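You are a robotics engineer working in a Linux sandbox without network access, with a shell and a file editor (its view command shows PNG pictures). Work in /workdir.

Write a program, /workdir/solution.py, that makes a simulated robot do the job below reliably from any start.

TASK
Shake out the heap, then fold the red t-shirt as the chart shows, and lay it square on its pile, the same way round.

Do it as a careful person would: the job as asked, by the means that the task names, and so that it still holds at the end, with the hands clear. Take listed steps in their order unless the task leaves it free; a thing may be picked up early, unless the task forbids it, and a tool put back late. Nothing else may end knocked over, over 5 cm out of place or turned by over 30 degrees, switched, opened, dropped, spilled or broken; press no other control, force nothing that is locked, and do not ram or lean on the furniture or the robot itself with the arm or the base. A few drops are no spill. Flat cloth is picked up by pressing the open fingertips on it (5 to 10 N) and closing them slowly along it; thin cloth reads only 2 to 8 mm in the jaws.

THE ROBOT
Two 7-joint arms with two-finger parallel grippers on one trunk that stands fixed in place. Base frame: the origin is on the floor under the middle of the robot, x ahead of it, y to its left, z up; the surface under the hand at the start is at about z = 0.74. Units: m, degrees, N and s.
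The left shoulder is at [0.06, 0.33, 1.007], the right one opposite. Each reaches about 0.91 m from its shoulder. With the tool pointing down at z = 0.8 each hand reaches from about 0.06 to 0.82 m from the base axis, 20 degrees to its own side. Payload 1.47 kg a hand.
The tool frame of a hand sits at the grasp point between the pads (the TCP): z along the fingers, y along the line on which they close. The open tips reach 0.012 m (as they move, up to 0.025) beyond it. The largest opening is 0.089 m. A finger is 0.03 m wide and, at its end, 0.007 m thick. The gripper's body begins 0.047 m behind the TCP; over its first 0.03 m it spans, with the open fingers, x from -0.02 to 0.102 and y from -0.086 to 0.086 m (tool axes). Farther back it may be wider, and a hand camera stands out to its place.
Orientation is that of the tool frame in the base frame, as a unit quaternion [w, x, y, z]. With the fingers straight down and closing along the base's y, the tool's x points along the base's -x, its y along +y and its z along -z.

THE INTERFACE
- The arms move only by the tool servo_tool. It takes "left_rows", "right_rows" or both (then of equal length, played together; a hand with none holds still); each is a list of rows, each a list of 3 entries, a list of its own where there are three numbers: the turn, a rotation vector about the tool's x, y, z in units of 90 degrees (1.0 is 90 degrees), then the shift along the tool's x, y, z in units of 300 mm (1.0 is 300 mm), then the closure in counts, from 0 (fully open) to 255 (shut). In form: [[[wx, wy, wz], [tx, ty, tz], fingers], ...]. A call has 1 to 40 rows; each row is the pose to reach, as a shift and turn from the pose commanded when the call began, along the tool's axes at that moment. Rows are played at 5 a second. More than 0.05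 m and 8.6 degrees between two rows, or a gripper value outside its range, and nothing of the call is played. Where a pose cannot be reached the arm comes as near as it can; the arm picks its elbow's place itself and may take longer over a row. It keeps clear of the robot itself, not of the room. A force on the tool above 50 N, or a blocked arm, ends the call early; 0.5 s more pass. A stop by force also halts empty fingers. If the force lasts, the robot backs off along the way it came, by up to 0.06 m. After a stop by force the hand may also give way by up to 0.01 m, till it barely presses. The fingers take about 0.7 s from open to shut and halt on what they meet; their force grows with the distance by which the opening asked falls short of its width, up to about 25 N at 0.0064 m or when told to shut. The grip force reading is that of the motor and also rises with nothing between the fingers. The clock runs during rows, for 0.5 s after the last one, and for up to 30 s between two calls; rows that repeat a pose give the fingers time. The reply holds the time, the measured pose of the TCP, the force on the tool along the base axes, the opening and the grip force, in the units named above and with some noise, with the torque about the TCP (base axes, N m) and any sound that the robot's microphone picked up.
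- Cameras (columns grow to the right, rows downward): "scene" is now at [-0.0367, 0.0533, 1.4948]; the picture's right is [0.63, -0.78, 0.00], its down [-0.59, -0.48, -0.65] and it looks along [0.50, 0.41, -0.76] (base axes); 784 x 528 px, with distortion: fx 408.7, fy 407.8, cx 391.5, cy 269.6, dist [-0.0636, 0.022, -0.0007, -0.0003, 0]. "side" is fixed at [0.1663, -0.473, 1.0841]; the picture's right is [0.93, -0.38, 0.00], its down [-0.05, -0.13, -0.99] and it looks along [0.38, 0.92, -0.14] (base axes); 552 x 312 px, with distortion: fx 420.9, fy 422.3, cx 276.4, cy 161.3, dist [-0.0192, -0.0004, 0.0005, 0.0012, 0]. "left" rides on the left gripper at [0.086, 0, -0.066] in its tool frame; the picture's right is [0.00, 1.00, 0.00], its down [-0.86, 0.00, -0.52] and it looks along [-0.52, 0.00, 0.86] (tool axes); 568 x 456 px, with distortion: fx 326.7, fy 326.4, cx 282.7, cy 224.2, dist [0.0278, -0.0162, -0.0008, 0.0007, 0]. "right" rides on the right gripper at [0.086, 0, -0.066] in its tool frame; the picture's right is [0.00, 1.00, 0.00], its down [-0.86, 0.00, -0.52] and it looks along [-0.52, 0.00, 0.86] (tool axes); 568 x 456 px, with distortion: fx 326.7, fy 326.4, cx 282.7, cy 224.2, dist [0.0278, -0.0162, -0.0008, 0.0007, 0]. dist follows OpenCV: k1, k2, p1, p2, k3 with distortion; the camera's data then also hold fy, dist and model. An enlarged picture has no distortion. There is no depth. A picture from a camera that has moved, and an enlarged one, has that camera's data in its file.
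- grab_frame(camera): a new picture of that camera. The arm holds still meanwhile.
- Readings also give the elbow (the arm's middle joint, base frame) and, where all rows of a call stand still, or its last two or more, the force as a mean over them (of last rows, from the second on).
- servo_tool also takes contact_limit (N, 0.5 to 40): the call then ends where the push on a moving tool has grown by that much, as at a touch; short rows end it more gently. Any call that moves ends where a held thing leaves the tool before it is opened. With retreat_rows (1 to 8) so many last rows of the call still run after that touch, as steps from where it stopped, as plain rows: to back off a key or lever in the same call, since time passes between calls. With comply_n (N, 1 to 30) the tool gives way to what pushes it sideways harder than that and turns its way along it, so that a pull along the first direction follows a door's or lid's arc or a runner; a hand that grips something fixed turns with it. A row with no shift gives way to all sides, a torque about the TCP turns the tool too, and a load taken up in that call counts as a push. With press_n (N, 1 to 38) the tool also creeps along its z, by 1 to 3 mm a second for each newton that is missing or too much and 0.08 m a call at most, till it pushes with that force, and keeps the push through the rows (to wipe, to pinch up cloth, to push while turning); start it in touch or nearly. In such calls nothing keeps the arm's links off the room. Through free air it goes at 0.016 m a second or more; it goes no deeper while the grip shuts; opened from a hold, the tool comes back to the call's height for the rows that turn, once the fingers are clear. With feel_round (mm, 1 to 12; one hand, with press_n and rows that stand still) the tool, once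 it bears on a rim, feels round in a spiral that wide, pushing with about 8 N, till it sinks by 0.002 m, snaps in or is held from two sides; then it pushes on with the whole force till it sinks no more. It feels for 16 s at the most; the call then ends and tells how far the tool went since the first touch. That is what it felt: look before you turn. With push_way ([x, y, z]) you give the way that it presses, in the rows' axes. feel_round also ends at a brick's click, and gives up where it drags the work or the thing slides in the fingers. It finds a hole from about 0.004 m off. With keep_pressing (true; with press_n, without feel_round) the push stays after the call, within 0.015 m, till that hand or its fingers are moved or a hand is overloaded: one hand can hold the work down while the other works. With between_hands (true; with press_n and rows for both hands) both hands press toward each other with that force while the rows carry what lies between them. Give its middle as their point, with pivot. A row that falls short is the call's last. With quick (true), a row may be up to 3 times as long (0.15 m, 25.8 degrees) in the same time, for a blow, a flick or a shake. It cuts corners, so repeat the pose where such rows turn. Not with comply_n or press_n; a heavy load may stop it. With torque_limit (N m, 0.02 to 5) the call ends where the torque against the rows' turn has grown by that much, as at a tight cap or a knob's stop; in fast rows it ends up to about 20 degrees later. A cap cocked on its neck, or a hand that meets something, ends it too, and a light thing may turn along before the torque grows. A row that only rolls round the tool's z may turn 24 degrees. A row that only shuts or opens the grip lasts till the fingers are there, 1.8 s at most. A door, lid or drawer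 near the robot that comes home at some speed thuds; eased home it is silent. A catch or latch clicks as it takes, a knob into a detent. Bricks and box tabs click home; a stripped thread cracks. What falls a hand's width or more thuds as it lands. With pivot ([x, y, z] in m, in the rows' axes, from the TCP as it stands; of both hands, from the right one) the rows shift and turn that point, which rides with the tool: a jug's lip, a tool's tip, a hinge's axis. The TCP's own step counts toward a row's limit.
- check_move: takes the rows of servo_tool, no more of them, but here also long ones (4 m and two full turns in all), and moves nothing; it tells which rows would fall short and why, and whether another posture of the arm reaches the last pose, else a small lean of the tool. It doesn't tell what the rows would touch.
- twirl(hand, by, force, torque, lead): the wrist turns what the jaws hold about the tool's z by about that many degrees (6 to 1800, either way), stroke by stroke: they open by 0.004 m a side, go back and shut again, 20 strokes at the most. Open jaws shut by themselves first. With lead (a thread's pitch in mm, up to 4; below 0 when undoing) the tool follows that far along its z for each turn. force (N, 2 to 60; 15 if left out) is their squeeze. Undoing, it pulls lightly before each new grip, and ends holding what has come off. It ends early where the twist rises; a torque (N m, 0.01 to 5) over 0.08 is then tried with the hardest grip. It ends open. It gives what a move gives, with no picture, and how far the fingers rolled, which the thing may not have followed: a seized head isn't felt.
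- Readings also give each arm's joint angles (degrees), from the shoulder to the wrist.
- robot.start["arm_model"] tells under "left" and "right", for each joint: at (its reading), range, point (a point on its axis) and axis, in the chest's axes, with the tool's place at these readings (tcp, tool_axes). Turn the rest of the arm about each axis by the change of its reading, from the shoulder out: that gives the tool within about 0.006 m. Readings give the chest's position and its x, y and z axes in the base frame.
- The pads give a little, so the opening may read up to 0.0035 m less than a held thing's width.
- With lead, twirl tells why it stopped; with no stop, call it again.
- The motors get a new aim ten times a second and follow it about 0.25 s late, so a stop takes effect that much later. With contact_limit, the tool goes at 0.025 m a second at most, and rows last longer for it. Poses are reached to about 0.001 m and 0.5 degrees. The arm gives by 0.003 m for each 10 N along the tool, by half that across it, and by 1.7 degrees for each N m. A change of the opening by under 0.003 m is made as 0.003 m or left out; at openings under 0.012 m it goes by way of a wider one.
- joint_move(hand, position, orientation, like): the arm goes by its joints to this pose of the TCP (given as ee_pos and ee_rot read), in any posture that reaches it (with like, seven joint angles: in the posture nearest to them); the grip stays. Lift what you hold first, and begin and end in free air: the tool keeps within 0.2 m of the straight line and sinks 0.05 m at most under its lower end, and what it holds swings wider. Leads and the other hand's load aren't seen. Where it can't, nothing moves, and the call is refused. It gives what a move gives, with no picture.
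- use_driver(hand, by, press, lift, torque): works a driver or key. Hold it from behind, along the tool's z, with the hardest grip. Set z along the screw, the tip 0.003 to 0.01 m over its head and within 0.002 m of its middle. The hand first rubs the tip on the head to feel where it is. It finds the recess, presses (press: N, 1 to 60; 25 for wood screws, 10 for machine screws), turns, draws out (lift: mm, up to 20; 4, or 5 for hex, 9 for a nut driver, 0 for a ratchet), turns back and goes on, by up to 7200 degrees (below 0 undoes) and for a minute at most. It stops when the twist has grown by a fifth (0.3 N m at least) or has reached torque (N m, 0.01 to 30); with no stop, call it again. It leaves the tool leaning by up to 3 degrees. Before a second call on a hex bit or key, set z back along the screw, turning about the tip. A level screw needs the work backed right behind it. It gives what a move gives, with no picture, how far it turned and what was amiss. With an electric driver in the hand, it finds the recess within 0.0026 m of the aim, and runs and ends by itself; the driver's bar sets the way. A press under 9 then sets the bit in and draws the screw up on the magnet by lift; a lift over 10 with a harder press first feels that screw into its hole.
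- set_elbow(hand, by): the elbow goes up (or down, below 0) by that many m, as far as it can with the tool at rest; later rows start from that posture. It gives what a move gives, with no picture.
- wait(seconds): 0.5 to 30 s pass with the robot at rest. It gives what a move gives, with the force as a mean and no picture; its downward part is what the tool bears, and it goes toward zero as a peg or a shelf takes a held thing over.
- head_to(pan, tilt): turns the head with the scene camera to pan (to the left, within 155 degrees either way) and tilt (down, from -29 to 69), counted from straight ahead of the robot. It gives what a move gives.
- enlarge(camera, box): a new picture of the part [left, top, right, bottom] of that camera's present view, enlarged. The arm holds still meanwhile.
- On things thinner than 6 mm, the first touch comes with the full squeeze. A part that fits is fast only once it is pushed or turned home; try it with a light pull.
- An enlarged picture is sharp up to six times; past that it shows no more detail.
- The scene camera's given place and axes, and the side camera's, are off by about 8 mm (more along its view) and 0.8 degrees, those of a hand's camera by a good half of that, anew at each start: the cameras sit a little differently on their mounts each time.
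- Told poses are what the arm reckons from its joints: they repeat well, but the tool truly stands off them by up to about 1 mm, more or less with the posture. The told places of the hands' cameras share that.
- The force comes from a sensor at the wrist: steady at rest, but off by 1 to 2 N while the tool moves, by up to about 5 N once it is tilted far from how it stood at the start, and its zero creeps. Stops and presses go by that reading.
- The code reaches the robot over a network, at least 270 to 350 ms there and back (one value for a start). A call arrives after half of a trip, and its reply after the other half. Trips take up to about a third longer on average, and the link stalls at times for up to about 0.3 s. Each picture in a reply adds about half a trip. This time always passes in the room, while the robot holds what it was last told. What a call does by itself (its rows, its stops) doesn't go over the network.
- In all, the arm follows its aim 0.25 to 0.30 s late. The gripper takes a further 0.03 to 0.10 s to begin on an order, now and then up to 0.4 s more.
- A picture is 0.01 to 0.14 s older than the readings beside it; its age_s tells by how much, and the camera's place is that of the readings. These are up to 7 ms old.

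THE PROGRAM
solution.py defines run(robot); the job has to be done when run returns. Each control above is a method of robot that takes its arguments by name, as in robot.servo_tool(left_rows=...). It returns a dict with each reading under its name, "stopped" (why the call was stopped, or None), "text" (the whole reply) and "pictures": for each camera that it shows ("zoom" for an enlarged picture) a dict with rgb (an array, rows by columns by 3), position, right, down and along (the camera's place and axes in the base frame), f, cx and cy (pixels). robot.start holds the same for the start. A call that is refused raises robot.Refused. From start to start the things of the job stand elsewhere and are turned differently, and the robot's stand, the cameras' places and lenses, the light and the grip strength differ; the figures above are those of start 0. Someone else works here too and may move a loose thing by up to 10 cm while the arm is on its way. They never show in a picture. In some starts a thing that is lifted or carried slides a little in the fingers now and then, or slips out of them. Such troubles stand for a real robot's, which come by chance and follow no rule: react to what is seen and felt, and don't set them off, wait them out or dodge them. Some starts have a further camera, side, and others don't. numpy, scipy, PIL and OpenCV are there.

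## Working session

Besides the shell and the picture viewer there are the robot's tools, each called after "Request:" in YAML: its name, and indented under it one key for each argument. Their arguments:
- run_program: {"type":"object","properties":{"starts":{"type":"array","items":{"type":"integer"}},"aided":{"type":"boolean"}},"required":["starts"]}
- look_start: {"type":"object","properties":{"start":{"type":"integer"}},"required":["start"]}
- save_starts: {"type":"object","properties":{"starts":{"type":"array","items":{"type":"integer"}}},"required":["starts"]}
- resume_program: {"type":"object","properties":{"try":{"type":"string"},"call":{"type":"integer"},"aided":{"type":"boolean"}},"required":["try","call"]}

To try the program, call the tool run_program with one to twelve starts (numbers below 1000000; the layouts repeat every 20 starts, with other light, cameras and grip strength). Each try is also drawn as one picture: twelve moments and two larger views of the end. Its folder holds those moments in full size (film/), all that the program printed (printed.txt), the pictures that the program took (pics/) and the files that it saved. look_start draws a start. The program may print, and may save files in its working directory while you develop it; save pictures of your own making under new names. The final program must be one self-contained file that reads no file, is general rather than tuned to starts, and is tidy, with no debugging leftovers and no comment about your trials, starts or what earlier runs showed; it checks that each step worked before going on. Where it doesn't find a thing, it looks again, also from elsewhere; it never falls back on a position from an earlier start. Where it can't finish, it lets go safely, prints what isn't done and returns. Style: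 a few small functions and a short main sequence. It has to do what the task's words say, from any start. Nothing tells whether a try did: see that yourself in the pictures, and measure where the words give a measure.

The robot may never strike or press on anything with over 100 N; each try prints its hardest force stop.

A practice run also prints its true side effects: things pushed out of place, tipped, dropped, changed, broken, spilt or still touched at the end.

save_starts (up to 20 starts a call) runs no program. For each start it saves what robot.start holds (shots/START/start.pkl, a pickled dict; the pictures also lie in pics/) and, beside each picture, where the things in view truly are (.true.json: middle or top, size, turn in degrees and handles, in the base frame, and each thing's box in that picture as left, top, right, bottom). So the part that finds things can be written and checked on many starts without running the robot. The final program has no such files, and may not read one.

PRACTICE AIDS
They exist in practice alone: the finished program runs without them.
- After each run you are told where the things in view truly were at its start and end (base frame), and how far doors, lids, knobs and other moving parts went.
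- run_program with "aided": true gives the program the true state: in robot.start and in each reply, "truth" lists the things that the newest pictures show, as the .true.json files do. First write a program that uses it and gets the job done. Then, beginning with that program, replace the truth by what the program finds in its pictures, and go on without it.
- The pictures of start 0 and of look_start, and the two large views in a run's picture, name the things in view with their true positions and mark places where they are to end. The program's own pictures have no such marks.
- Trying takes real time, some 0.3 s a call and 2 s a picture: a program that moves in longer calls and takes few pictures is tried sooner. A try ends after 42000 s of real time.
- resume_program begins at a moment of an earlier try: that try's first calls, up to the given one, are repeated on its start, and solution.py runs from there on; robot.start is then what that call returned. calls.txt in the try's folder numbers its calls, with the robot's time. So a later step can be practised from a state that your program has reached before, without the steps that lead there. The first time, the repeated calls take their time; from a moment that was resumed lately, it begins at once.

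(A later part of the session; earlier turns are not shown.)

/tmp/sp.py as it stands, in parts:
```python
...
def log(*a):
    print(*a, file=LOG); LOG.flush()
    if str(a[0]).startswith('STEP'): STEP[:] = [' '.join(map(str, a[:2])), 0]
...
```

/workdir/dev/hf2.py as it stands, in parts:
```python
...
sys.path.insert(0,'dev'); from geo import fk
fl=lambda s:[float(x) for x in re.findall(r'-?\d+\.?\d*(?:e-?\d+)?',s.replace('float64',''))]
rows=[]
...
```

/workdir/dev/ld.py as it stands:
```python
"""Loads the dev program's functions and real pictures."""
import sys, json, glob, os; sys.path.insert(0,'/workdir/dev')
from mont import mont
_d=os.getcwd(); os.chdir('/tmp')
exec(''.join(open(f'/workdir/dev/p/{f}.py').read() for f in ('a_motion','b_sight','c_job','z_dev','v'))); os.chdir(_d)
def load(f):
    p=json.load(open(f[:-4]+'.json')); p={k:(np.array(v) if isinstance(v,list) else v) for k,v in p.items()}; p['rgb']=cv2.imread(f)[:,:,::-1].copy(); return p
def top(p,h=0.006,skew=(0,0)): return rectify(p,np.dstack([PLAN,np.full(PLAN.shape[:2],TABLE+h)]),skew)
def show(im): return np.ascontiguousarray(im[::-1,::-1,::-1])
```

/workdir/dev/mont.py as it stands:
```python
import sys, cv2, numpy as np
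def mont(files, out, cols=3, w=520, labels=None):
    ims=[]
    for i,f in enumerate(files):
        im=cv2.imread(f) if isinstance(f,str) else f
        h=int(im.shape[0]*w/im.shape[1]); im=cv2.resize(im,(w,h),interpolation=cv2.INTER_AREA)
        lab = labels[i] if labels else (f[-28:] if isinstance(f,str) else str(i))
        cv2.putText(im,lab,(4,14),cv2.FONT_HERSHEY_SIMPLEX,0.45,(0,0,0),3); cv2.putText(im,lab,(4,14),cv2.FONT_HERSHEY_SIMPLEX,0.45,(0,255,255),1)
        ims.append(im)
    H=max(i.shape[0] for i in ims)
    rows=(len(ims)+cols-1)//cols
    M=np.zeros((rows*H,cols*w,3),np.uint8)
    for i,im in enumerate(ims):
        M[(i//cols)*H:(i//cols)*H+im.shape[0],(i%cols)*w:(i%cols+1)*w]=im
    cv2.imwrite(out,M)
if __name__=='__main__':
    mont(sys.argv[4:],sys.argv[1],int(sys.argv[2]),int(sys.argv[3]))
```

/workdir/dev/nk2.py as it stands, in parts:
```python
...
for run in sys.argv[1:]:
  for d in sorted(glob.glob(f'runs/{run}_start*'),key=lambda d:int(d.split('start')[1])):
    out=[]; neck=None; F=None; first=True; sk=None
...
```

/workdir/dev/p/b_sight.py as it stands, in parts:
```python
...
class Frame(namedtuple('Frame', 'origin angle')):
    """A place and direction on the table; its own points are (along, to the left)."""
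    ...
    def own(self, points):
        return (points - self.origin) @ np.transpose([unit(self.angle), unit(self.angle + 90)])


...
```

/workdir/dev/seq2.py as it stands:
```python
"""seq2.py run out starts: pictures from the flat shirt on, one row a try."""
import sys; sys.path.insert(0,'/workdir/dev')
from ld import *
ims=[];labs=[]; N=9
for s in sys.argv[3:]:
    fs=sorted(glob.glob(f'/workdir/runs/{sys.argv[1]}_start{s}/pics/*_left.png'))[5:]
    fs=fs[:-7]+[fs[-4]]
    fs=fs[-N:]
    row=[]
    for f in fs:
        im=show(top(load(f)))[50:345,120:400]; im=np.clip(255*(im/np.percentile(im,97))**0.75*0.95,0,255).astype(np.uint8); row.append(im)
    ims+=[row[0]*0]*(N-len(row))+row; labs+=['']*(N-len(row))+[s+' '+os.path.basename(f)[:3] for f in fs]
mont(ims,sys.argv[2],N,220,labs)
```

```bash
cd /workdir; for p in p2 p3 p4 p5 p6 p7; do echo "=== $p"; ls dev/old/$p; awk '/^def (fold_side|fold_in|next_flap|fold_flap)/{f=1} /^def (folded_frame|fold_hem|hem_to|far_corners)/{f=0} f' dev/old/$p/c_job.py | grep -v "# DEV" | cut -c1-190; done | head -260; for r in 004 005 008 009 010 011 012 013; do echo $r; f=$(ls -d runs/${r}_start* | head -1); grep -A12 "^V = " $f/solution.py | cut -c1-250; done
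```

```text
=== p2
a_motion.py
b_sight.py
c_job.py
v.py
z_dev.py
def fold_in(arms, frame, edge, to):
    """Folds the point on the shirt's edge over the nearer side line, to where its mirror image (to) belongs."""
    side, pinch = np.sign(edge[1]), Pinch(*V['side'], 0.003, 0)
    hold = Hold(arms, {'left': Spot(frame.world(edge), frame.angle - 90 * side)}, pinch)
    flap = max(abs(to[1]) - pinch.depth - HALF_WIDTH - V['short'], 0.025)
    fold_over(hold, frame.world((to[0], side * (HALF_WIDTH - flap))), 0.01 + V['arc'] * flap, *V['side_drop'])




def fold_sides(arms, eyes, frame, mask):
    for side in (1, -1):
        length = edge_from(mask, frame, (0.3, 0.1 * side), 0)[0]
        cuff = edge_from(mask, frame, (0.118, 0.0), 90 * side)
        if abs(cuff[1]) > HALF_WIDTH + 0.025:
            fold_in(arms, frame, cuff, cuff + [V['shift'], 0])
            mask = eyes.shirt()
        own = frame.own(border(mask))
        corner = own[np.argmax(own @ [1, side])]
        fold_in(arms, frame, edge_from(mask, frame, (corner[0] - 0.017, 0.0), 90 * side), (length - 0.017, HEM[1]))
        mask = eyes.shirt()
        if side > 0:
            frame = fit_outline(mask, [point for point in along(OUTLINE) if point[1] < 0.06], frame)
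    return frame, mask


def end_spots(mask, frame, end):
    """Spots near the two corners of the folded shirt's far (end 1) or near (end -1) edge."""
    own = frame.own(PLAN[mask])
    last = own[own[:, 0] * end > (own[:, 0] * end).max() - 0.07]
    right, left = np.percentile(last[:, 1], [1, 99])
    way = 90 - 90 * end
    spots = {hand: Spot(frame.world(edge_from(mask, frame, (0.1, out), way)), frame.angle + way + 180)
             for hand, out in zip(HANDS, (left - 0.025, right + 0.025))}
    return spots


=== p3
a_motion.py
b_sight.py
c_job.py
v.py
z_dev.py
def fold_in(arms, frame, edge, way, line, height, sweep, pinch, material=None):
    """Folds a point on the shirt's edge, which faces that way, over the line that lies so far out from the middle."""
    side = np.sign(way)
    turn = 2 * (90 * side - way)
    hold = Hold(arms, {'left': Spot(frame.world(edge), frame.angle + way + 180)}, pinch, turn)
    held = (edge if material is None else material) - pinch.depth * unit(way)
    flap = max(abs(held[1]) - line, 0.025)
    fold_over(hold, frame.world((held[0] + V['shift'] * (material is None), side * (line - flap))), 0.01 + V['arc'] * flap, height, sweep * unit(frame.angle - way), turn)




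def fold_sides(arms, eyes, frame, mask):
    half = HALF_WIDTH
    for side in (1, -1):
        length = edge_from(mask, frame, (0.3, 0.1 * side), 0)[0]
        way, root = (55 * side, (0.1, 0.1375 * side)) if V['turning'] else (90 * side, (V['cuff_at'], 0.0))
        cuff = edge_from(mask, frame, root - 0.04 * unit(way), way)
        if abs(cuff[1]) > half + 0.025:
            extra, height, sweep = V['sleeve_drop']
            fold_in(arms, frame, cuff, way, half - extra, height + 0.004 * (side < 0), sweep, Pinch(*V['sleeve']))
            mask = eyes.shirt()
        own = frame.own(border(mask))
        corner = own[np.argmax(own @ [1, side])]
        extra, height, sweep = V['corner_drop']
        edge = edge_from(mask, frame, (corner[0] - 0.017, 0.0), 90 * side)
        if abs(edge[1]) > half + 0.015:
            fold_in(arms, frame, edge, 90 * side, half - extra, height, sweep, Pinch(*V['corner']), np.array([length - 0.017, HEM[1] * side]))
            mask = eyes.shirt()
        if side > 0:
            frame = fit_outline(mask, [point for point in along(OUTLINE) if point[1] < 0.06], frame)
            folded = np.median([edge_from(mask, frame, (s, 0.0), 90)[1] for s in np.arange(0.08, 0.36, 0.02)])
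            half += np.clip(half - folded, -0.008, 0.008)
    return frame, mask


def end_spots(mask, frame):
    """Spots near the two corners of the folded shirt's far edge."""
    own = frame.own(PLAN[mask])
    right, left = np.percentile(own[own[:, 0] > own[:, 0].max() - 0.07, 1], [1, 99])
    spots = {hand: Spot(frame.world(edge_from(mask, frame, (0.1, out), 0)), frame.angle + 180)
             for hand, out in zip(HANDS, (left - V['inset'], right + V['inset']))}
    return spots


def middle_line(mask, frame):
    """The frame moved sideways to the middle of the folded shirt."""
    out = np.median([edge_from(mask, frame, (s, 0.0), 90)[1] + edge_from(mask, frame, (s, 0.0), -90)[1] for s in np.arange(0.05, 0.19, 0.02)]) / 2
    return Frame(frame.world((0.0, out)), frame.angle)


=== p4
a_motion.py
b_sight.py
c_job.py
v.py
z_dev.py
def fold_in(arms, frame, edge, goal, height, sweep):
    """Pinches a point on the shirt's side and folds it over, so that it comes to lie at the goal (both in the frame's terms)."""
    side = np.sign(edge[1])
    hold = Hold(arms, {'left': Spot(frame.world(edge), frame.angle - 90 * side)}, EDGE_PINCH)
    goal = frame.world(goal + [0, side * EDGE_PINCH.depth])
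    fold_over(hold, goal, 0.01 + norm(goal - hold.middle()) / 4, height, sweep * unit(frame.angle - 90 * side), hold.line)


def fold_corner(arms, frame, mask, side, line):
    """Folds the hem's corner in if it still lies beyond the line; tells whether it did."""
    own = frame.own(border(mask))
    edge = edge_from(mask, frame, (own[np.argmax(own @ [1, side]), 0] - 0.017, 0.0), 90 * side)
    if abs(edge[1]) < line + 0.018:
        return False
    hem = edge_from(mask, frame, (0.3, 0.0), 0)[0]
    fold_in(arms, frame, edge, np.array([hem - 0.017, side * (2 * line - HEM[1])]), 0.009, 0.02)
    return True




def fold_sides(arms, eyes, frame, mask):
    """Folds each side in with its sleeve; the second fold makes up the width."""
    outline, line = along(OUTLINE), V['line']
    for side in (1, -1):
        kept = outline[outline[:, 1] * side < 0.06]
        if V['corner_first'] and fold_corner(arms, frame, mask, side, line + 0.004):
            mask = eyes.shirt()
            frame = fit_outline(mask, kept, frame)
        cuff = edge_from(mask, frame, (V['cuff_at'], 0.0), 90 * side)
        fold_in(arms, frame, cuff, np.array([cuff[0] + V['shift'], 2 * side * line - cuff[1]]), 0.011 - 0.002 * side, 0.025)
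        mask = eyes.shirt()
        frame = fit_outline(mask, kept, frame)
        line = np.median([abs(edge_from(mask, frame, (s, 0.0), 90 * side)[1]) for s in np.arange(0.08, 0.22, 0.02)])
        if fold_corner(arms, frame, mask, side, line):
            mask = eyes.shirt()
            frame = fit_outline(mask, kept, frame)
        outline[:, 1] = np.minimum(outline[:, 1], line)
        line = np.clip(V['width'] - line, 0.075, 0.1)
    return frame, mask


def check_folded(mask, angle, size):
    """The middle frame of the folded shirt, which has to have about that size with nothing sticking out."""
    frame, found = square_up(mask, angle)
    out = (np.abs(frame.own(PLAN[mask])) - found / 2).max(0)
    if np.abs(found - size).max() > 0.04 or out.max() > 0.04:
        raise Setback('the folds are not neat')
    return frame


def hold_far_edge(arms, mask, frame, pinch):
    """Pinches the folded shirt's far edge near both its corners."""
    own = frame.own(PLAN[mask])
    right, left = np.percentile(own[own[:, 0] > own[:, 0].max() - 0.07, 1], [1, 99])
    spots = [Spot(frame.world(edge_from(mask, frame, (0.0, out), 0)), frame.angle + 180) for out in (left - 0.022, right + 0.022)]
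    return Hold(arms, dict(zip(HANDS, spots)), pinch)


=== p5
a_motion.py
b_sight.py
c_job.py
v.py
z_dev.py
def fold_in(arms, frame, edge, goal, height):
    """Pinches a point on the shirt's side and folds it over, so that it comes to lie at the goal (both in the frame's terms)."""
    side = np.sign(edge[1])
    hold = Hold(arms, {'left': Spot(frame.world(edge), frame.angle - 90 * side)}, EDGE_PINCH)
    goal = frame.world(np.add(goal, [0, side * EDGE_PINCH.depth]))
    fold_over(hold, goal, 0.01 + norm(goal - hold.middle()) / 4, height, 0.023 * unit(frame.angle - 90 * side), hold.line)


def chest_width(mask, frame, side):
    """How far the cloth reaches to that side of the middle at the height of the sleeves."""
    return np.median([abs(edge_from(mask, frame, (s, 0.0), 90 * side)[1]) for s in np.arange(0.08, 0.19, 0.02)])


def next_flap(mask, frame, side, line):
    """The cuff, or after it the hem's corner, if it still lies out on that side, with its goal and the height there."""
    width = chest_width(mask, frame, side)
    if width > line + 0.04:
        cuff = edge_from(mask, frame, (0.118, 0.0), 90 * side)
        return cuff, (cuff[0] + V['shift'], 2 * side * line - cuff[1]), 0.011 - 0.002 * side
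    own = frame.own(border(mask))
    corner = edge_from(mask, frame, (own[np.argmax(own @ [1, side]), 0] - 0.017, 0.0), 90 * side)
    if abs(corner[1]) > width + 0.018:
        hem = edge_from(mask, frame, (0.3, 0.0), 0)[0]
        return corner, (hem - 0.017, side * (2 * width - 0.022) - corner[1]), 0.009
    return None




def fold_sides(arms, eyes, frame, mask):
    """Folds each side in with its sleeve; the second fold makes up for half of what the first is off."""
    outline, line = along(OUTLINE), SIDE_LINE
    for side in (1, -1):
        for _ in range(4):
            flap = next_flap(mask, frame, side, line)
            if flap is None:
                break
            attempt(fold_in, arms, frame, *flap)
            mask = eyes.shirt()
            frame = fit_outline(mask, outline[outline[:, 1] * side < 0.06], frame)
        width = chest_width(mask, frame, side)
        outline[:, 1] = np.minimum(outline[:, 1], width)
        line = SIDE_LINE - 0.002 + np.clip((SIDE_LINE + 0.002 - width) / 2, -0.005, 0.005)
    return frame.angle, mask


=== p6
a_motion.py
b_sight.py
c_job.py
v.py
x.py
z_dev.py
def fold_in(arms, pile, frame, edge, goal, height):
    """Pinches the shirt's side, clear of the pile, and folds that point of its edge over to the goal (both in the frame's terms)."""
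    side = np.sign(edge[1])
    spot = Spot(frame.world(edge), frame.angle - 90 * side)
    pinch = EDGE_PINCH._replace(depth=EDGE_PINCH.depth + np.clip(0.063 - sample(pile.clearance(), spot.xy[None])[0], 0, 0.02))
    hold = Hold(arms, {'left': spot}, pinch)
    goal = frame.world(np.add(goal, [0, side * pinch.depth]))
    fold_over(hold, goal, 0.01 + norm(goal - hold.middle()) / 4, height, (pinch.depth + 0.003) * unit(spot.inward), hold.line)


def chest_width(mask, frame, side):
    """How far the cloth reaches to that side of the middle at the height of the sleeves."""
    return np.median([abs(edge_from(mask, frame, (s, 0.0), 90 * side)[1]) for s in np.arange(0.08, 0.19, 0.02)])


def next_flap(mask, frame, side, line):
    """The cuff, or after it the hem's corner, if it still lies out on that side, with its goal and the height there."""
    width = chest_width(mask, frame, side)
    if width > line + 0.04:
        cuff = edge_from(mask, frame, (0.118, 0.0), 90 * side)
        return cuff, (cuff[0] + V['shift'], 2 * side * line - cuff[1]), 0.011 - 0.002 * side
    own = frame.own(border(mask))
    corner = edge_from(mask, frame, (own[np.argmax(own @ [1, side]), 0] - 0.017, 0.0), 90 * side)
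    if abs(corner[1]) > V['flare'][int(side < 0)]:
        hem = edge_from(mask, frame, (0.3, 0.0), 0)[0]
        return corner, (hem - 0.017, 2 * side * V['taper'][int(side < 0)] - corner[1]), 0.009
    return None




def fold_sides(arms, eyes, frame, mask):
    """Folds each side in with its sleeve; the second fold makes up for half of what the first is off."""
    outline, line = along(OUTLINE), SIDE_LINE
    for side in (1, -1):
        for _ in range(4):
004
005
008
V = dict(asym=1, press=1, shake=0.04, hem_in=0.022, swing=0, gap=0.032, inset=0.018, par=0, lean=30, strip_in=0.022, hands=2, rise=0.1, end=1, dig=15)
V = dict(asym=1, press=1, shake=0.04, hem_in=0.022, swing=0, gap=0.032, inset=0.018, par=0, lean=30, strip_in=0.022, hands=2, rise=0.1, end=1, dig=15, short=0.015, arc=0.5)
def variant(k):
    return {
     0: dict(),
     1: dict(press=0, swing=1, end=-1, short=0.0),
     2: dict(asym=0, swing=1, strip_in=0.01, dig=0, short=0.03),
     5: dict(press=0, asym=0, par=90, inset=0.004, rise=0.15, end=-1, dig=0, short=0.0),
     7: dict(gap=0.024, inset=0.013, swing=1, hands=1, lean=45, arc=0.3),
     9: dict(press=0, gap=0.035, inset=0.008, hem_in=0.012, strip_in=0.01, rise=0.06, short=0.03, arc=0.3),
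     11: dict(par=90, inset=0.006, asym=0, swing=1, shake=0.0, end=-1, arc=0.7),
     14: dict(press=0, gap=0.024, inset=0.013, lean=0, shake=0.08, rise=0.15),
     3: dict(press=0, swing=1, lean=45, dig=25, arc=0.7, short=0.03),
     4: dict(press=0, asym=0, hands=1, end=-1, gap=0.04, inset=0.012),
009
V = dict(asym=1, press=1, shake=0.04, hem_in=0.022, swing=0, gap=0.032, inset=0.018, par=0, lean=30, strip_in=0.022, hands=2, rise=0.1, end=1, dig=15)
V = dict(asym=1, press=1, shake=0.04, hem_in=0.022, swing=0, gap=0.032, inset=0.018, par=0, lean=30, strip_in=0.022, hands=2, rise=0.1, end=1, dig=15, short=0.015, arc=0.5)
def variant(k):
    return {
     0: dict(),
     1: dict(press=0, swing=1, end=-1, short=0.0),
     2: dict(asym=0, swing=1, strip_in=0.01, dig=0, short=0.03),
     5: dict(press=0, asym=0, par=90, inset=0.004, rise=0.15, end=-1, dig=0, short=0.0),
     7: dict(gap=0.024, inset=0.013, swing=1, hands=1, lean=45, arc=0.3),
     9: dict(press=0, gap=0.035, inset=0.008, hem_in=0.012, strip_in=0.01, rise=0.06, short=0.03, arc=0.3),
     11: dict(par=90, inset=0.006, asym=0, swing=1, shake=0.0, end=-1, arc=0.7),
     14: dict(press=0, gap=0.024, inset=0.013, lean=0, shake=0.08, rise=0.15),
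     3: dict(press=0, swing=1, lean=45, dig=25, arc=0.7, short=0.03),
     4: dict(press=0, asym=0, hands=1, end=-1, gap=0.04, inset=0.012),
010
V = dict(cuff=(0.035, 0.036), hem=(0.024, 0.026), hem_tilt=0, hem_sweep=0.035, plough=((0.045, 0.0065), (0.045, 0.0065)),
         side=(0.024, 0.025), short=0.005, arc=0.5, shift=0.01, side_drop=(0.011, 0, 0.0), strip=(0.032, 0.033), hem_at=0.018, rise=0.14, strip_drop=(0.016, 0, 0.03),
         end=-1, packet=(0.048, 0.044, 0.004, 8), packet_drop=(0.016, 0, 0.04))
O, C = 0.045, 0.0
def variant(k):
    return {
     0: dict(),
     1: dict(hem=(0.02, 0.022), hem_sweep=0, plough=((C, 0.0065), (C, 0.0065)), side_drop=(0.011, 0, 0.02), packet_drop=(0.012, 35, 0.0)),
     2: dict(hem_sweep=0, plough=((O, 0.0085), (C, 0.0085)), shift=0.0, strip_drop=(0.016, 0, 0), packet=(0.04, 0.036, 0.006, 0), packet_drop=(0.014, 0, 0.0)),
     5: dict(hem=(0.03, 0.02), hem_tilt=8, plough=((O, 0.005), (C, 0.005)), side=(0.02, 0.02), side_drop=(0.008, 25, 0), end=1, packet=(0.045, 0.035, 0.006, 12), packet_drop=(0.016, 0, 0.035)),
     7: dict(hem=(0.024, 0.017), hem_sweep=0, plough=((C, 0.005), (O, 0.005)), arc=0.8, strip=(0.026, 0.027), packet=(0.04, 0.036, 0.004, 8), packet_drop=(0.02, 0, 0.04)),
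     9: dict(hem=(0.03, 0.034), plough=((0.03, 0.0065), (0.03, 0.0065)), shift=0.02, side_drop=(0.011, 0, 0.02), strip_drop=(0.012, 25, 0), hem_at=0.008, packet_drop=(0.012, 25, 0.0)),
     11: dict(cuff=(0.03, 0.032), plough=((0, 0), (0, 0)), side=(0.024, 0.018), end=1, packet=(0.04, 0.03, 0.006, 20), packet_drop=(0.012, 22, 0.0)),
011
V = dict(cuff=(0.035, 0.036, 0.004, 0), hem=(0.03, 0.02, 0.002, 8), widest=0.275, cross_sweep=0.03, drag=0.01,
         turning=1, cuff_at=0.118, sleeve=(0.03, 0.02, 0.002, 8), sleeve_drop=(0.004, 0.009, 0.025), arc=0.5, shift=0.0,
         corner=(0.03, 0.02, 0.002, 8), corner_drop=(0.0, 0.009, 0.02),
         inset=0.022, strip=(0.036, 0.024, 0.003, 10), strip_drop=(0.03, 0.018, 0.02), rise=0.14,
         packet=(0.045, 0.035, 0.006, 12), packet_drop=(0.016, 0.035))
def variant(k):
    return {
     0: dict(),
     1: dict(turning=0, widest=0.285, strip_drop=(0.03, 0.016, 0.0)),
     2: dict(sleeve_drop=(0.012, 0.009, 0.0), corner_drop=(0.004, 0.009, 0.0), drag=0.045, strip_drop=(0.035, 0.016, 0.035), packet=(0.05, 0.035, 0.005, 15)),
     5: dict(sleeve=(0.036, 0.026, 0.002, 8), sleeve_drop=(0.004, 0.012, 0.035), widest=0.26, strip_drop=(0.03, 0.022, 0.03), inset=0.03),
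     7: dict(turning=0, cuff_at=0.135, sleeve_drop=(0.012, 0.009, 0.0), drag=0.045, strip=(0.03, 0.02, 0.003, 10), packet_drop=(0.02, 0.035)),
     9: dict(sleeve=(0.03, 0.016, 0.002, 8), arc=0.3, widest=0.285, corner_drop=(0.0, 0.007, 0.03), rise=0.1, packet=(0.045, 0.03, 0.005, 12)),
012
V = dict(limit=250, drag=0.01, line=0.082, width=0.18, cuff_at=0.118, shift=0.0, corner_first=0, strip_drop=(0.036, 0.018, 0.02), ahead=0.0, sweep=0.035, slips=[])
def variant(k):
    return {
     0: dict(),
     1: dict(corner_first=1, strip_drop=(0.036, 0.016, 0.0)),
     2: dict(shift=-0.008, drag=0.045),
     5: dict(cuff_at=0.105, strip_drop=(0.036, 0.016, 0.0), sweep=0.025),
     7: dict(corner_first=1, drag=0.045, cuff_at=0.13),
     9: dict(slips=[('shake_by_ends', 3, ['left']), 'stop']),
     11: dict(slips=[('lay_by_hem', 2, ['right']), 'stop']),
     14: dict(limit=320, slips=[('turn', 1, ['right'])]),
     3: dict(),
     4: dict(corner_first=1, drag=0.045, strip_drop=(0.036, 0.016, 0.0)),
013
V = dict(limit=330, shift=0.0, ahead=-0.001, take_off=0, slips=[])
def variant(k):
    return {
     1: dict(shift=-0.008),
     4: dict(shift=-0.008),
     16: dict(shift=-0.008),
     9: dict(slips=[('shake_by_ends', 3, ['left'])]),
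     11: dict(slips=[('lay_by_hem', 2, ['right'])]),
     14: dict(limit=400, slips=[('STEP turn', 1, ['right'])]),
     18: dict(limit=400, take_off=1),
    }.get(k, {})
```

```bash
cd /workdir; ls -d runs/012*; python3 dev/seq2.py 012 dev/m1.png $(ls -d runs/012_start* | sed 's/.*start//' | awk '{k=$1%20; if(k==1||k==7||k==4) print}'); cat > dev/seq3.py <<'EOF'
"""seq3.py run out N starts: the left pictures from the 5th on, N at most, one row a try."""
import sys; sys.path.insert(0,'/workdir/dev')
from ld import *
ims=[];labs=[]; N=int(sys.argv[3])
for s in sys.argv[4:]:
    fs=sorted(glob.glob(f'/workdir/runs/{sys.argv[1]}_start{s}/pics/*_left.png'))[5:][:N]
    row=[]
    for f in fs:
        im=show(top(load(f)))[50:345,120:420]; im=np.clip(255*(im/np.percentile(im,97))**0.75*0.95,0,255).astype(np.uint8); row.append(im)
    ims+=row+[row[0]*0]*(N-len(row)); labs+=[s+' '+os.path.basename(f)[:3] for f in fs]+['']*(N-len(row))
mont(ims,sys.argv[2],N,1950//N,labs)
EOF
python3 dev/seq3.py 012 dev/m1.png 8 $(ls -d runs/012_start* | sed 's/.*start//' | awk '{k=$1%20; if(k==1||k==7||k==4) print}')
```

```text
runs/012_start20
runs/012_start21
runs/012_start22
runs/012_start23
runs/012_start24
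runs/012_start25
runs/012_start26
runs/012_start27
runs/012_start29
runs/012_start31
runs/012_start33
runs/012_start34
```

View /workdir/dev/m1.png

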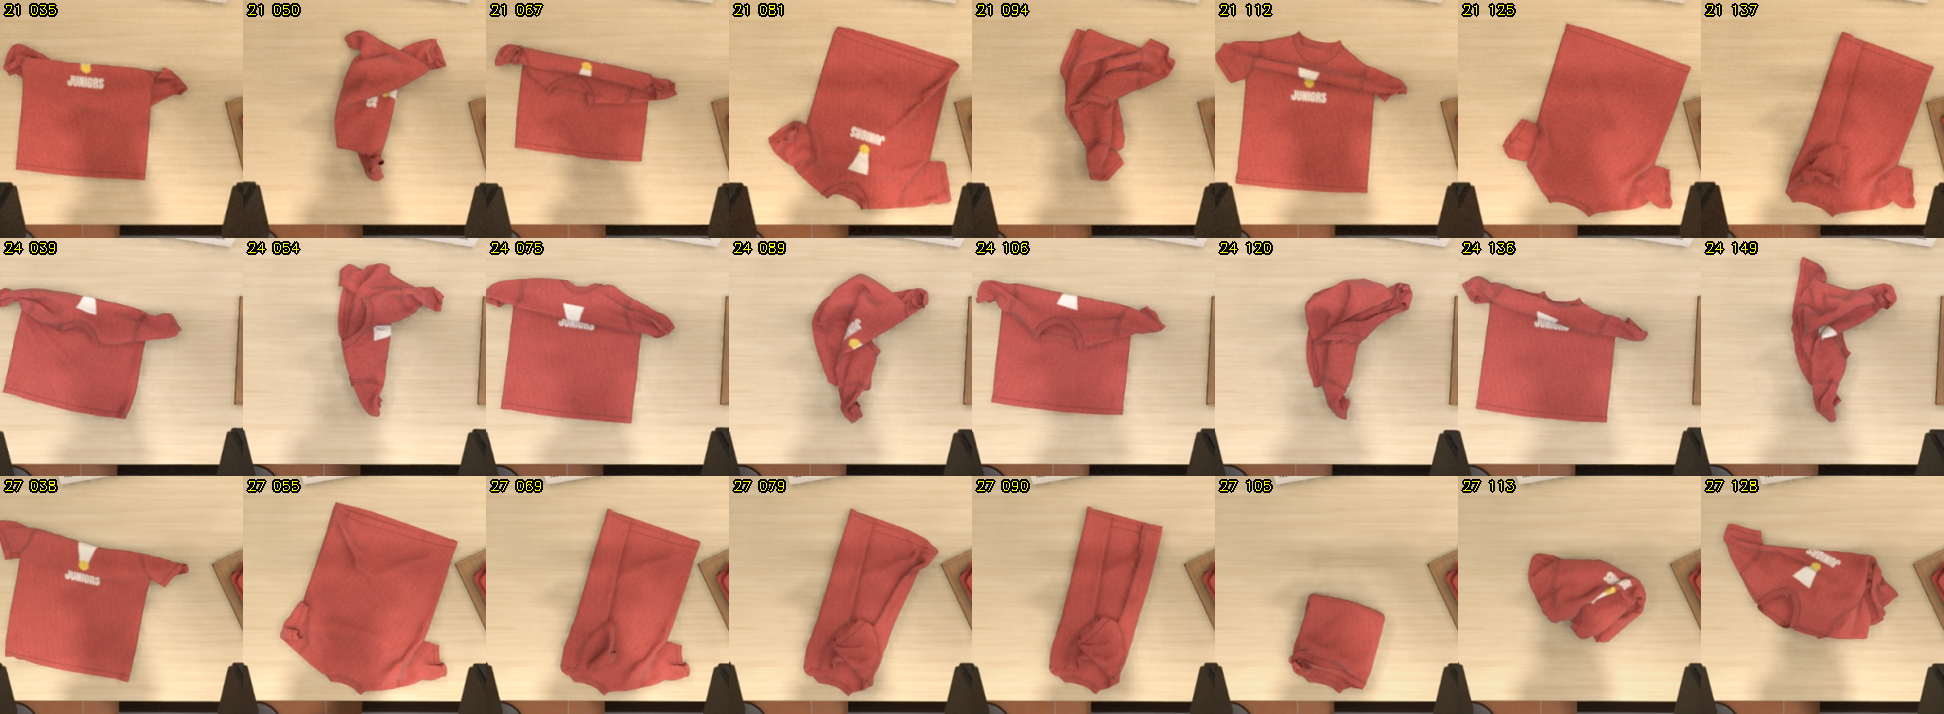

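```bash
cd /workdir; grep -H VARIANT runs/012_start*/log.txt | cut -c1-200; grep -l "corner_first" runs/*/solution.py | cut -c1-14 | sort | uniq -c | head -30; cat dev/tv.py; sed -n 1,400p runs/018_start1007/log.txt | grep -v "^  t[0-9]" | cut -c1-220 | tail -60
```

```text
     12 runs/012_start
"""Top views: tv.py cols width box pics..."""
import sys; sys.path.insert(0,'/workdir/dev')
from ld import *
def tv(f,box=(0.17,0.77,0.15,0.78),z=0.006,res=0.001):
    G=np.dstack(np.meshgrid(np.arange(box[1],box[0],-res),np.arange(box[3],box[2],-res),indexing='ij')); im=rectify(load(f),np.dstack([G,np.full(G.shape[:2],TABLE+z)]))[:,:,::-1].copy()
    m=np.percentile(im,97); im=np.clip(255*(im/m)**0.8*0.92,0,255).astype(np.uint8)
    for x in np.arange(-0.2,1.1,0.1):
        for y in np.arange(-0.2,1.1,0.1): cv2.circle(im,(int((box[3]-y)/res),int((box[1]-x)/res)),2,(255,80,0),-1)
    return im
if __name__=='__main__':
    fs=sys.argv[4:]; box=(0.17,0.77,0.15,0.78) if sys.argv[3]=='-' else eval(sys.argv[3])
    mont([tv(f,box[:4],*box[4:]) for f in fs],'/workdir/dev/m1.png',int(sys.argv[1]),int(sys.argv[2]),[f.replace('runs/','').replace('/pics','').replace('_left.png','').replace('start','s') for f in fs])
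      truth [[0.665, 0.457, 0.747], [0.584, 0.23, 0.747], [0.254, 0.27, 0.759], [0.309, 0.425, 0.757]] neck [0.238, 0.518, 0.742] open 0.74 top 0.767 centre [0.417, 0.424, 0.745] corners [[0.248, 0.263, 0.753], [0.584, 0
   widths 1 [77, 80, 82, 82, 83, 85, 86, 88, 93, 96, 99, 101, 103, 106] ends -0.006 0.434
   widths -1 [117, 168, 230, 220, 201, 151, 149, 150, 150, 150, 150, 148, 146, 147] ends -0.006 0.434
fold_in [0.413 0.106] [0.412 0.056]
  depth 0.02
PIC
      truth [[0.648, 0.42, 0.747], [0.585, 0.23, 0.746], [0.256, 0.269, 0.759], [0.314, 0.424, 0.756]] neck [0.238, 0.518, 0.742] open 0.72 top 0.767 centre [0.417, 0.422, 0.746] corners [[0.25, 0.262, 0.753], [0.585, 0.
  jump left 114.2 [ -5. -28. -13. 102.   1.  82. -18.]
   widths 1 [78, 81, 84, 84, 86, 87, 88, 88, 89, 88, 87, 83, 76, 72] ends -0.007 0.431
   widths -1 [120, 169, 230, 221, 200, 151, 150, 149, 150, 150, 149, 148, 146, 148] ends -0.007 0.431
STEP side -1 Frame(origin=array([0.236, 0.514]), angle=np.float64(-19.55174630795835)) line 0.08725
fold_in [ 0.118 -0.221] [0.118 0.027]
  depth 0.02
PIC
      truth [[0.648, 0.419, 0.747], [0.543, 0.248, 0.745], [0.35, 0.527, 0.753], [0.317, 0.434, 0.757]] neck [0.239, 0.519, 0.742] open 0.53 top 0.769 centre [0.425, 0.446, 0.748] corners [[0.22, 0.433, 0.747], [0.543, 0
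   widths 1 [76, 80, 83, 83, 85, 85, 87, 87, 88, 88, 86, 81, 74, 71] ends -0.007 0.431
   widths -1 [85, 88, 88, 86, 86, 84, 84, 85, 87, 97, 116, 135, 134, 81] ends -0.007 0.431
fold_in [ 0.367 -0.137] [ 0.411 -0.025]
  depth 0.02
PIC
      truth [[0.659, 0.431, 0.747], [0.627, 0.353, 0.755], [0.354, 0.522, 0.753], [0.326, 0.427, 0.757]] neck [0.243, 0.511, 0.742] open 0.51 top 0.769 centre [0.435, 0.448, 0.748] corners [[0.227, 0.424, 0.747], [0.624,
   widths 1 [76, 80, 83, 83, 84, 85, 86, 87, 87, 86, 86, 83, 78, 74] ends -0.007 0.433
   widths -1 [84, 88, 88, 88, 86, 85, 85, 85, 85, 86, 87, 86, 86, 85] ends -0.007 0.433
folded Frame(origin=array([0.447, 0.442]), angle=np.float64(-17.309706236520707)) size [0.428 0.171] out [0.01  0.003] fill 0.989
STEP hem fold 0.866
   widths 1 [78, 81, 84, 84, 85, 86, 86, 88, 88, 88, 87, 83, 78, 75] ends -0.011 0.428
   widths -1 [84, 87, 87, 86, 85, 85, 84, 84, 85, 86, 85, 85, 85, 84] ends -0.011 0.428
PIC
      truth [[0.661, 0.406, 0.746], [0.623, 0.325, 0.757], [0.361, 0.518, 0.753], [0.327, 0.425, 0.757]] neck [0.249, 0.513, 0.742] open 0.52 top 0.769 centre [0.437, 0.438, 0.747] corners [[0.228, 0.427, 0.747], [0.611,
folded Frame(origin=array([0.448, 0.431]), angle=np.float64(-20.809706236520707)) size [0.427 0.174] out [0.009 0.003] fill 0.989
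folded Frame(origin=array([0.448, 0.431]), angle=np.float64(-20.809706236520707)) size [0.427 0.174] out [0.009 0.003] fill 0.989
STEP hem fold 0.84
   widths 1 [79, 83, 85, 85, 86, 87, 88, 89, 89, 89, 88, 85, 81, 79] ends -0.011 0.428
   widths -1 [83, 86, 86, 85, 85, 84, 84, 86, 86, 88, 89, 90, 89, 89] ends -0.011 0.428
STEP packet
PIC
      truth [[0.306, 0.541, 0.767], [0.269, 0.455, 0.756], [0.363, 0.517, 0.75], [0.328, 0.424, 0.756]] neck [0.252, 0.513, 0.742] open 0.28 top 0.788 centre [0.361, 0.464, 0.753] corners [[0.231, 0.428, 0.747], [0.413, 
PIC
      truth [[0.306, 0.541, 0.767], [0.269, 0.455, 0.756], [0.363, 0.517, 0.75], [0.328, 0.424, 0.756]] neck [0.252, 0.513, 0.742] open 0.28 top 0.788 centre [0.361, 0.464, 0.753] corners [[0.231, 0.428, 0.747], [0.413, 
PIC
      truth [[0.306, 0.541, 0.767], [0.269, 0.455, 0.756], [0.363, 0.517, 0.75], [0.328, 0.424, 0.756]] neck [0.252, 0.513, 0.742] open 0.28 top 0.788 centre [0.361, 0.464, 0.753] corners [[0.231, 0.428, 0.747], [0.413, 
pile Pile(frame=Frame(origin=array([0.457, 0.072]), angle=np.float64(26.46184539794922)), size=array([0.22 , 0.181]), height=np.float64(0.03948240673084413)) skew [-0.006  0.   ]
PIC
      truth [[0.306, 0.541, 0.767], [0.269, 0.455, 0.756], [0.363, 0.517, 0.75], [0.328, 0.424, 0.756]] neck [0.252, 0.513, 0.742] open 0.28 top 0.788 centre [0.361, 0.464, 0.753] corners [[0.231, 0.428, 0.747], [0.413, 
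folded Frame(origin=array([0.349, 0.462]), angle=np.float64(-19.809706236520707)) size [0.211 0.186] out [0.01  0.004] fill 0.975
STEP turn
packet held [0.068 0.001] hang 0.18417793923790868 track Frame(origin=array([0.396, 0.043]), angle=np.float64(26.948130769429653))
STEP end
PIC
      truth [[0.488, 0.138, 0.795], [0.552, 0.026, 0.8], [0.467, 0.121, 0.809], [0.509, 0.051, 0.804]] neck [0.552, 0.138, 0.79] open 0.31 top 0.822 centre [0.447, 0.071, 0.802] corners [[0.321, 0.114, 0.801], [0.398, -0
on pile edges [-0.111 -0.102  0.117  0.098] ball [-0.039  0.018]
      truth [[0.488, 0.138, 0.795], [0.552, 0.026, 0.8], [0.467, 0.121, 0.809], [0.509, 0.051, 0.804]] neck [0.552, 0.138, 0.79] open 0.31 top 0.822 centre [0.447, 0.071, 0.802] corners [[0.321, 0.114, 0.801], [0.398, -0
      truth [[0.488, 0.138, 0.795], [0.552, 0.026, 0.8], [0.467, 0.121, 0.809], [0.509, 0.051, 0.804]] neck [0.552, 0.138, 0.79] open 0.31 top 0.822 centre [0.447, 0.071, 0.802] corners [[0.321, 0.114, 0.801], [0.398, -0
PIC
      truth [[0.488, 0.138, 0.795], [0.552, 0.026, 0.8], [0.467, 0.121, 0.809], [0.509, 0.051, 0.804]] neck [0.552, 0.138, 0.79] open 0.31 top 0.822 centre [0.447, 0.071, 0.802] corners [[0.321, 0.114, 0.801], [0.398, -0
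  side 1 max 0.101 median 0.098
PIC
      truth [[0.488, 0.138, 0.795], [0.552, 0.026, 0.8], [0.467, 0.121, 0.809], [0.509, 0.051, 0.804]] neck [0.552, 0.138, 0.79] open 0.31 top 0.822 centre [0.447, 0.071, 0.802] corners [[0.321, 0.114, 0.801], [0.398, -0
      truth pile [([0.456, 0.071, 0.779], -63.0)]
  side -1 max 0.108 median 0.105
```

```bash
cd /workdir; cat > dev/hc.py <<'EOF'
"""hc.py runs: the hem corners in the strip (before the hem fold) and on the pile."""
import sys,re; sys.path.insert(0,'/workdir/dev')
from ld import *
def fl(s): return [float(x) for x in re.findall(r'-?\d+\.?\d*(?:e-?\d+)?',s.replace('float64',''))]
for run in sys.argv[1:]:
  for d in sorted(glob.glob(f'runs/{run}_start*'),key=lambda d:int(d.split('start')[1])):
    L=open(d+'/log.txt').read().splitlines(); s=d[5:].replace('_start',' ')
    T=None; out=[]; F=None; end=False; pile=None; seq=[]
    for l in L:
        if l.startswith('      truth [['): T=np.array(eval(l[12:l.index('neck')]))
        if l.startswith('      truth pile'): pile=max(eval(l[17:]),key=lambda q:q[0][2])
        if l.startswith('STEP side'): v=fl(l); F=Frame(np.array(v[1:3]),v[3]); side=v[0]
        if l.startswith('fold_in') and F is not None:
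            v=fl(l)
            if v[0]>0.25:
                o=F.own(T[:2,:2]); k=np.argmax(o[:,1]*side); seq.append(f"{'LR'[side<0]}({v[0]*1000:.0f},{abs(v[1])*1000:.0f}|c {o[k,0]*1000:.0f},{o[k,1]*side*1000:.0f})")
        if l.startswith('STEP hem fold') and not out:
            o=F.own(T[:2,:2]); out=[(np.sort(o[:,1])[::-1]*1000).round().astype(int)]
        if l.startswith('STEP end'): end=True
        if end and l.startswith('      truth [['):
            P=Frame(np.array(pile[0][:2]),pile[1]+90); o=P.own(T[:2,:2]); k=np.argsort(-o[:,1])
            print(s,*seq,'strip',out[0],'end',(np.c_[o,T[:2,2]-0.79][k]*1000).round().astype(int).tolist()); break
EOF
python3 dev/hc.py 013 015 016 017 018
```

```text
013 40 R(408,112|c 424,58) strip [65  0] end [[62, 44, 7], [56, -57, 4]]
013 41 R(366,145|c 375,145) strip [71  2] end [[72, 32, 6], [83, -41, 8]]
013 43 L(406,110|c 425,76) R(402,119|c 410,95) strip [ 53 -29] end [[54, 68, 10], [36, -105, 19]]
013 44 L(355,144|c 370,156) strip [  5 -69] end [[55, 30, 5], [46, -54, 14]]
013 46 strip [ 49 -74] end [[59, 49, 4], [69, -92, 11]]
013 48 R(365,144|c 383,135) strip [105   8] end [[76, 60, 22], [81, -55, 4]]
013 55 strip [ 87 -73] end [[41, 72, 1], [60, -104, 19]]
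013 56 L(362,156|c 373,153) R(377,136|c 380,148) strip [ 13 -31] end [[51, 40, 7], [10, -55, 8]]
013 58 R(375,137|c 394,137) strip [ 69 -36] end [[34, 71, 4], [47, -107, -7]]
015 60 L(406,97|c 397,96) R(407,103|c 416,73) strip [ 52 -32] end [[56, 36, 5], [61, -64, 6]]
015 61 L(381,155|c 399,161) R(393,140|c 393,152) strip [17 -9] end [[76, 16, 1], [71, -54, 15]]
015 62 L(409,112|c 425,65) R(358,139|c 365,149) strip [ 46 -18] end [[61, 45, 1], [55, -68, 5]]
015 63 L(411,101|c 419,90) R(408,125|c 422,93) strip [79 13] end [[79, 53, 1], [58, -62, 12]]
015 66 L(409,125|c 421,85) R(381,123|c 383,143) strip [ 28 -33] end [[43, 31, 1], [65, -61, 2]]
015 67 L(414,103|c 425,88) strip [ 55 -75] end [[75, 38, 7], [59, -127, -10]]
015 68 L(409,122|c 422,77) strip [ 26 -72] end [[43, 8, 6], [83, -59, 9]]
015 70 L(406,111|c 424,80) R(404,98|c 417,73) strip [ 41 -38] end [[67, 29, 10], [80, -56, 14]]
015 73 L(407,99|c 419,64) R(407,104|c 423,76) strip [ 48 -45] end [[72, 34, 4], [59, -73, 11]]
015 75 L(408,108|c 422,75) strip [ 48 -79] end [[46, 61, 3], [59, -112, 1]]
015 78 L(413,97|c 417,42) R(383,145|c 393,146) strip [31 10] end [[60, 25, 2], [78, -41, 7]]
015 79 L(392,137|c 375,154) R(416,99|c 430,68) strip [ 50 -33] end [[64, 54, 9], [62, -62, 5]]
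016 81 L(395,133|c 378,147) L(405,91|c 409,46) R(370,136|c 380,146) strip [32 -6] end [[78, 29, 11], [76, -57, 5]]
016 84 L(407,104|c 414,89) R(390,154|c 399,147) strip [70 23] end [[39, 42, 2], [59, -28, 3]]
016 85 L(418,86|c 424,48) R(407,101|c 418,56) strip [ 31 -30] end [[27, 36, 6], [26, -35, 3]]
016 87 L(409,89|c 419,79) R(407,118|c 424,72) strip [72 -7] end [[64, 72, 14], [78, -61, 4]]
016 88 L(406,102|c 417,48) R(411,90|c 420,74) strip [ 24 -36] end [[51, 17, 6], [64, -67, 4]]
016 89 L(413,98|c 420,63) R(406,118|c 425,82) strip [53 10] end [[61, 45, 4], [38, -45, 3]]
016 91 L(429,96|c 438,81) R(389,137|c 410,104) strip [61 -4] end [[86, 44, 6], [44, -48, 6]]
016 92 L(407,90|c 421,73) R(403,102|c 422,70) strip [ 61 -26] end [[-58, -6, 28], [56, -45, 17]]
016 94 L(374,146|c 374,148) R(372,135|c 382,142) strip [  7 -18] end [[51, 11, 2], [68, -57, 3]]
016 96 L(415,98|c 422,60) R(404,121|c 419,104) strip [ 39 -13] end [[68, 42, 1], [71, -45, 6]]
016 97 L(419,95|c 427,61) R(352,161|c 366,166) strip [48 16] end [[44, 40, 1], [72, -50, 4]]
017 100 L(405,98|c 417,41) R(369,154|c 373,162) L(413,99|c 408,74) R(379,143|c 387,144) strip [47  4] end [[52, 64, 3], [82, -31, 6]]
017 102 L(407,98|c 418,52) R(407,104|c 427,64) strip [ 40 -40] end [[74, 47, 4], [75, -57, 17]]
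017 103 L(409,91|c 431,46) R(376,138|c 400,129) strip [34  4] end [[80, 23, 13], [77, -32, 15]]
017 106 L(420,86|c 432,69) R(367,138|c 391,120) strip [66  2] end [[83, 40, 4], [82, -53, 8]]
017 107 L(399,109|c 383,123) L(405,88|c 402,47) R(403,113|c 411,95) strip [ 11 -32] end [[80, 46, 3], [71, -37, 4]]
017 109 L(410,89|c 419,75) R(366,133|c 381,147) strip [ 77 -16] end [[64, 66, 2], [80, -56, 8]]
017 111 L(415,105|c 427,74) R(343,158|c 353,163) L(413,101|c 424,72) R(358,158|c 361,164) strip [56 15] end [[48, 120, -14], [48, -39, 4]]
017 113 L(409,95|c 420,48) R(402,116|c 425,93) strip [ 17 -25] end [[83, 39, 8], [71, -69, 9]]
017 114 L(374,145|c 383,134) R(415,95|c 427,57) strip [  5 -36] end [[72, 40, 5], [70, -56, 7]]
018 1000 L(412,90|c 421,47) R(368,149|c 385,152) strip [49 -6] end [[80, 20, 9], [74, -54, 4]]
018 1001 L(408,107|c 379,131) R(413,104|c 415,69) strip [ 53 -31] end [[20, 51, 9], [0, -84, 8]]
018 1002 L(411,105|c 423,86) R(403,122|c 406,97) strip [ 56 -16] end [[66, 71, 1], [67, -55, 9]]
018 1005 L(401,121|c 388,129) R(371,138|c 382,148) strip [53 -5] end [[20, 46, 13], [14, -60, 1]]
018 1007 L(413,106|c 424,90) R(367,137|c 378,148) strip [ 63 -21] end [[59, 45, 5], [65, -84, 10]]
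018 1009 L(405,118|c 392,124) R(414,108|c 421,64) strip [ 25 -34] end [[-27, 36, 14], [-5, -74, 1]]
018 1011 L(411,97|c 422,77) R(402,115|c 425,86) strip [ 50 -22] end [[57, 51, 9], [46, -73, 4]]
018 1014 L(412,98|c 416,69) R(349,156|c 353,163) strip [45  7] end [[40, 66, 1], [30, -14, 1]]
018 1016 L(414,88|c 414,75) R(398,122|c 417,102) strip [ 67 -15] end [[-39, 13, 25], [-5, -61, 5]]
018 1018 L(413,88|c 416,64) R(366,142|c 375,149) strip [81 -6] end [[75, 61, 2], [82, -70, 3]]
018 1020 L(405,100|c 422,60) R(398,121|c 422,76) strip [ 25 -21] end [[83, 36, 13], [69, -54, 13]]
018 1027 L(417,101|c 423,62) R(383,151|c 391,152) strip [53 21] end [[62, 37, 1], [49, -51, 23]]
```

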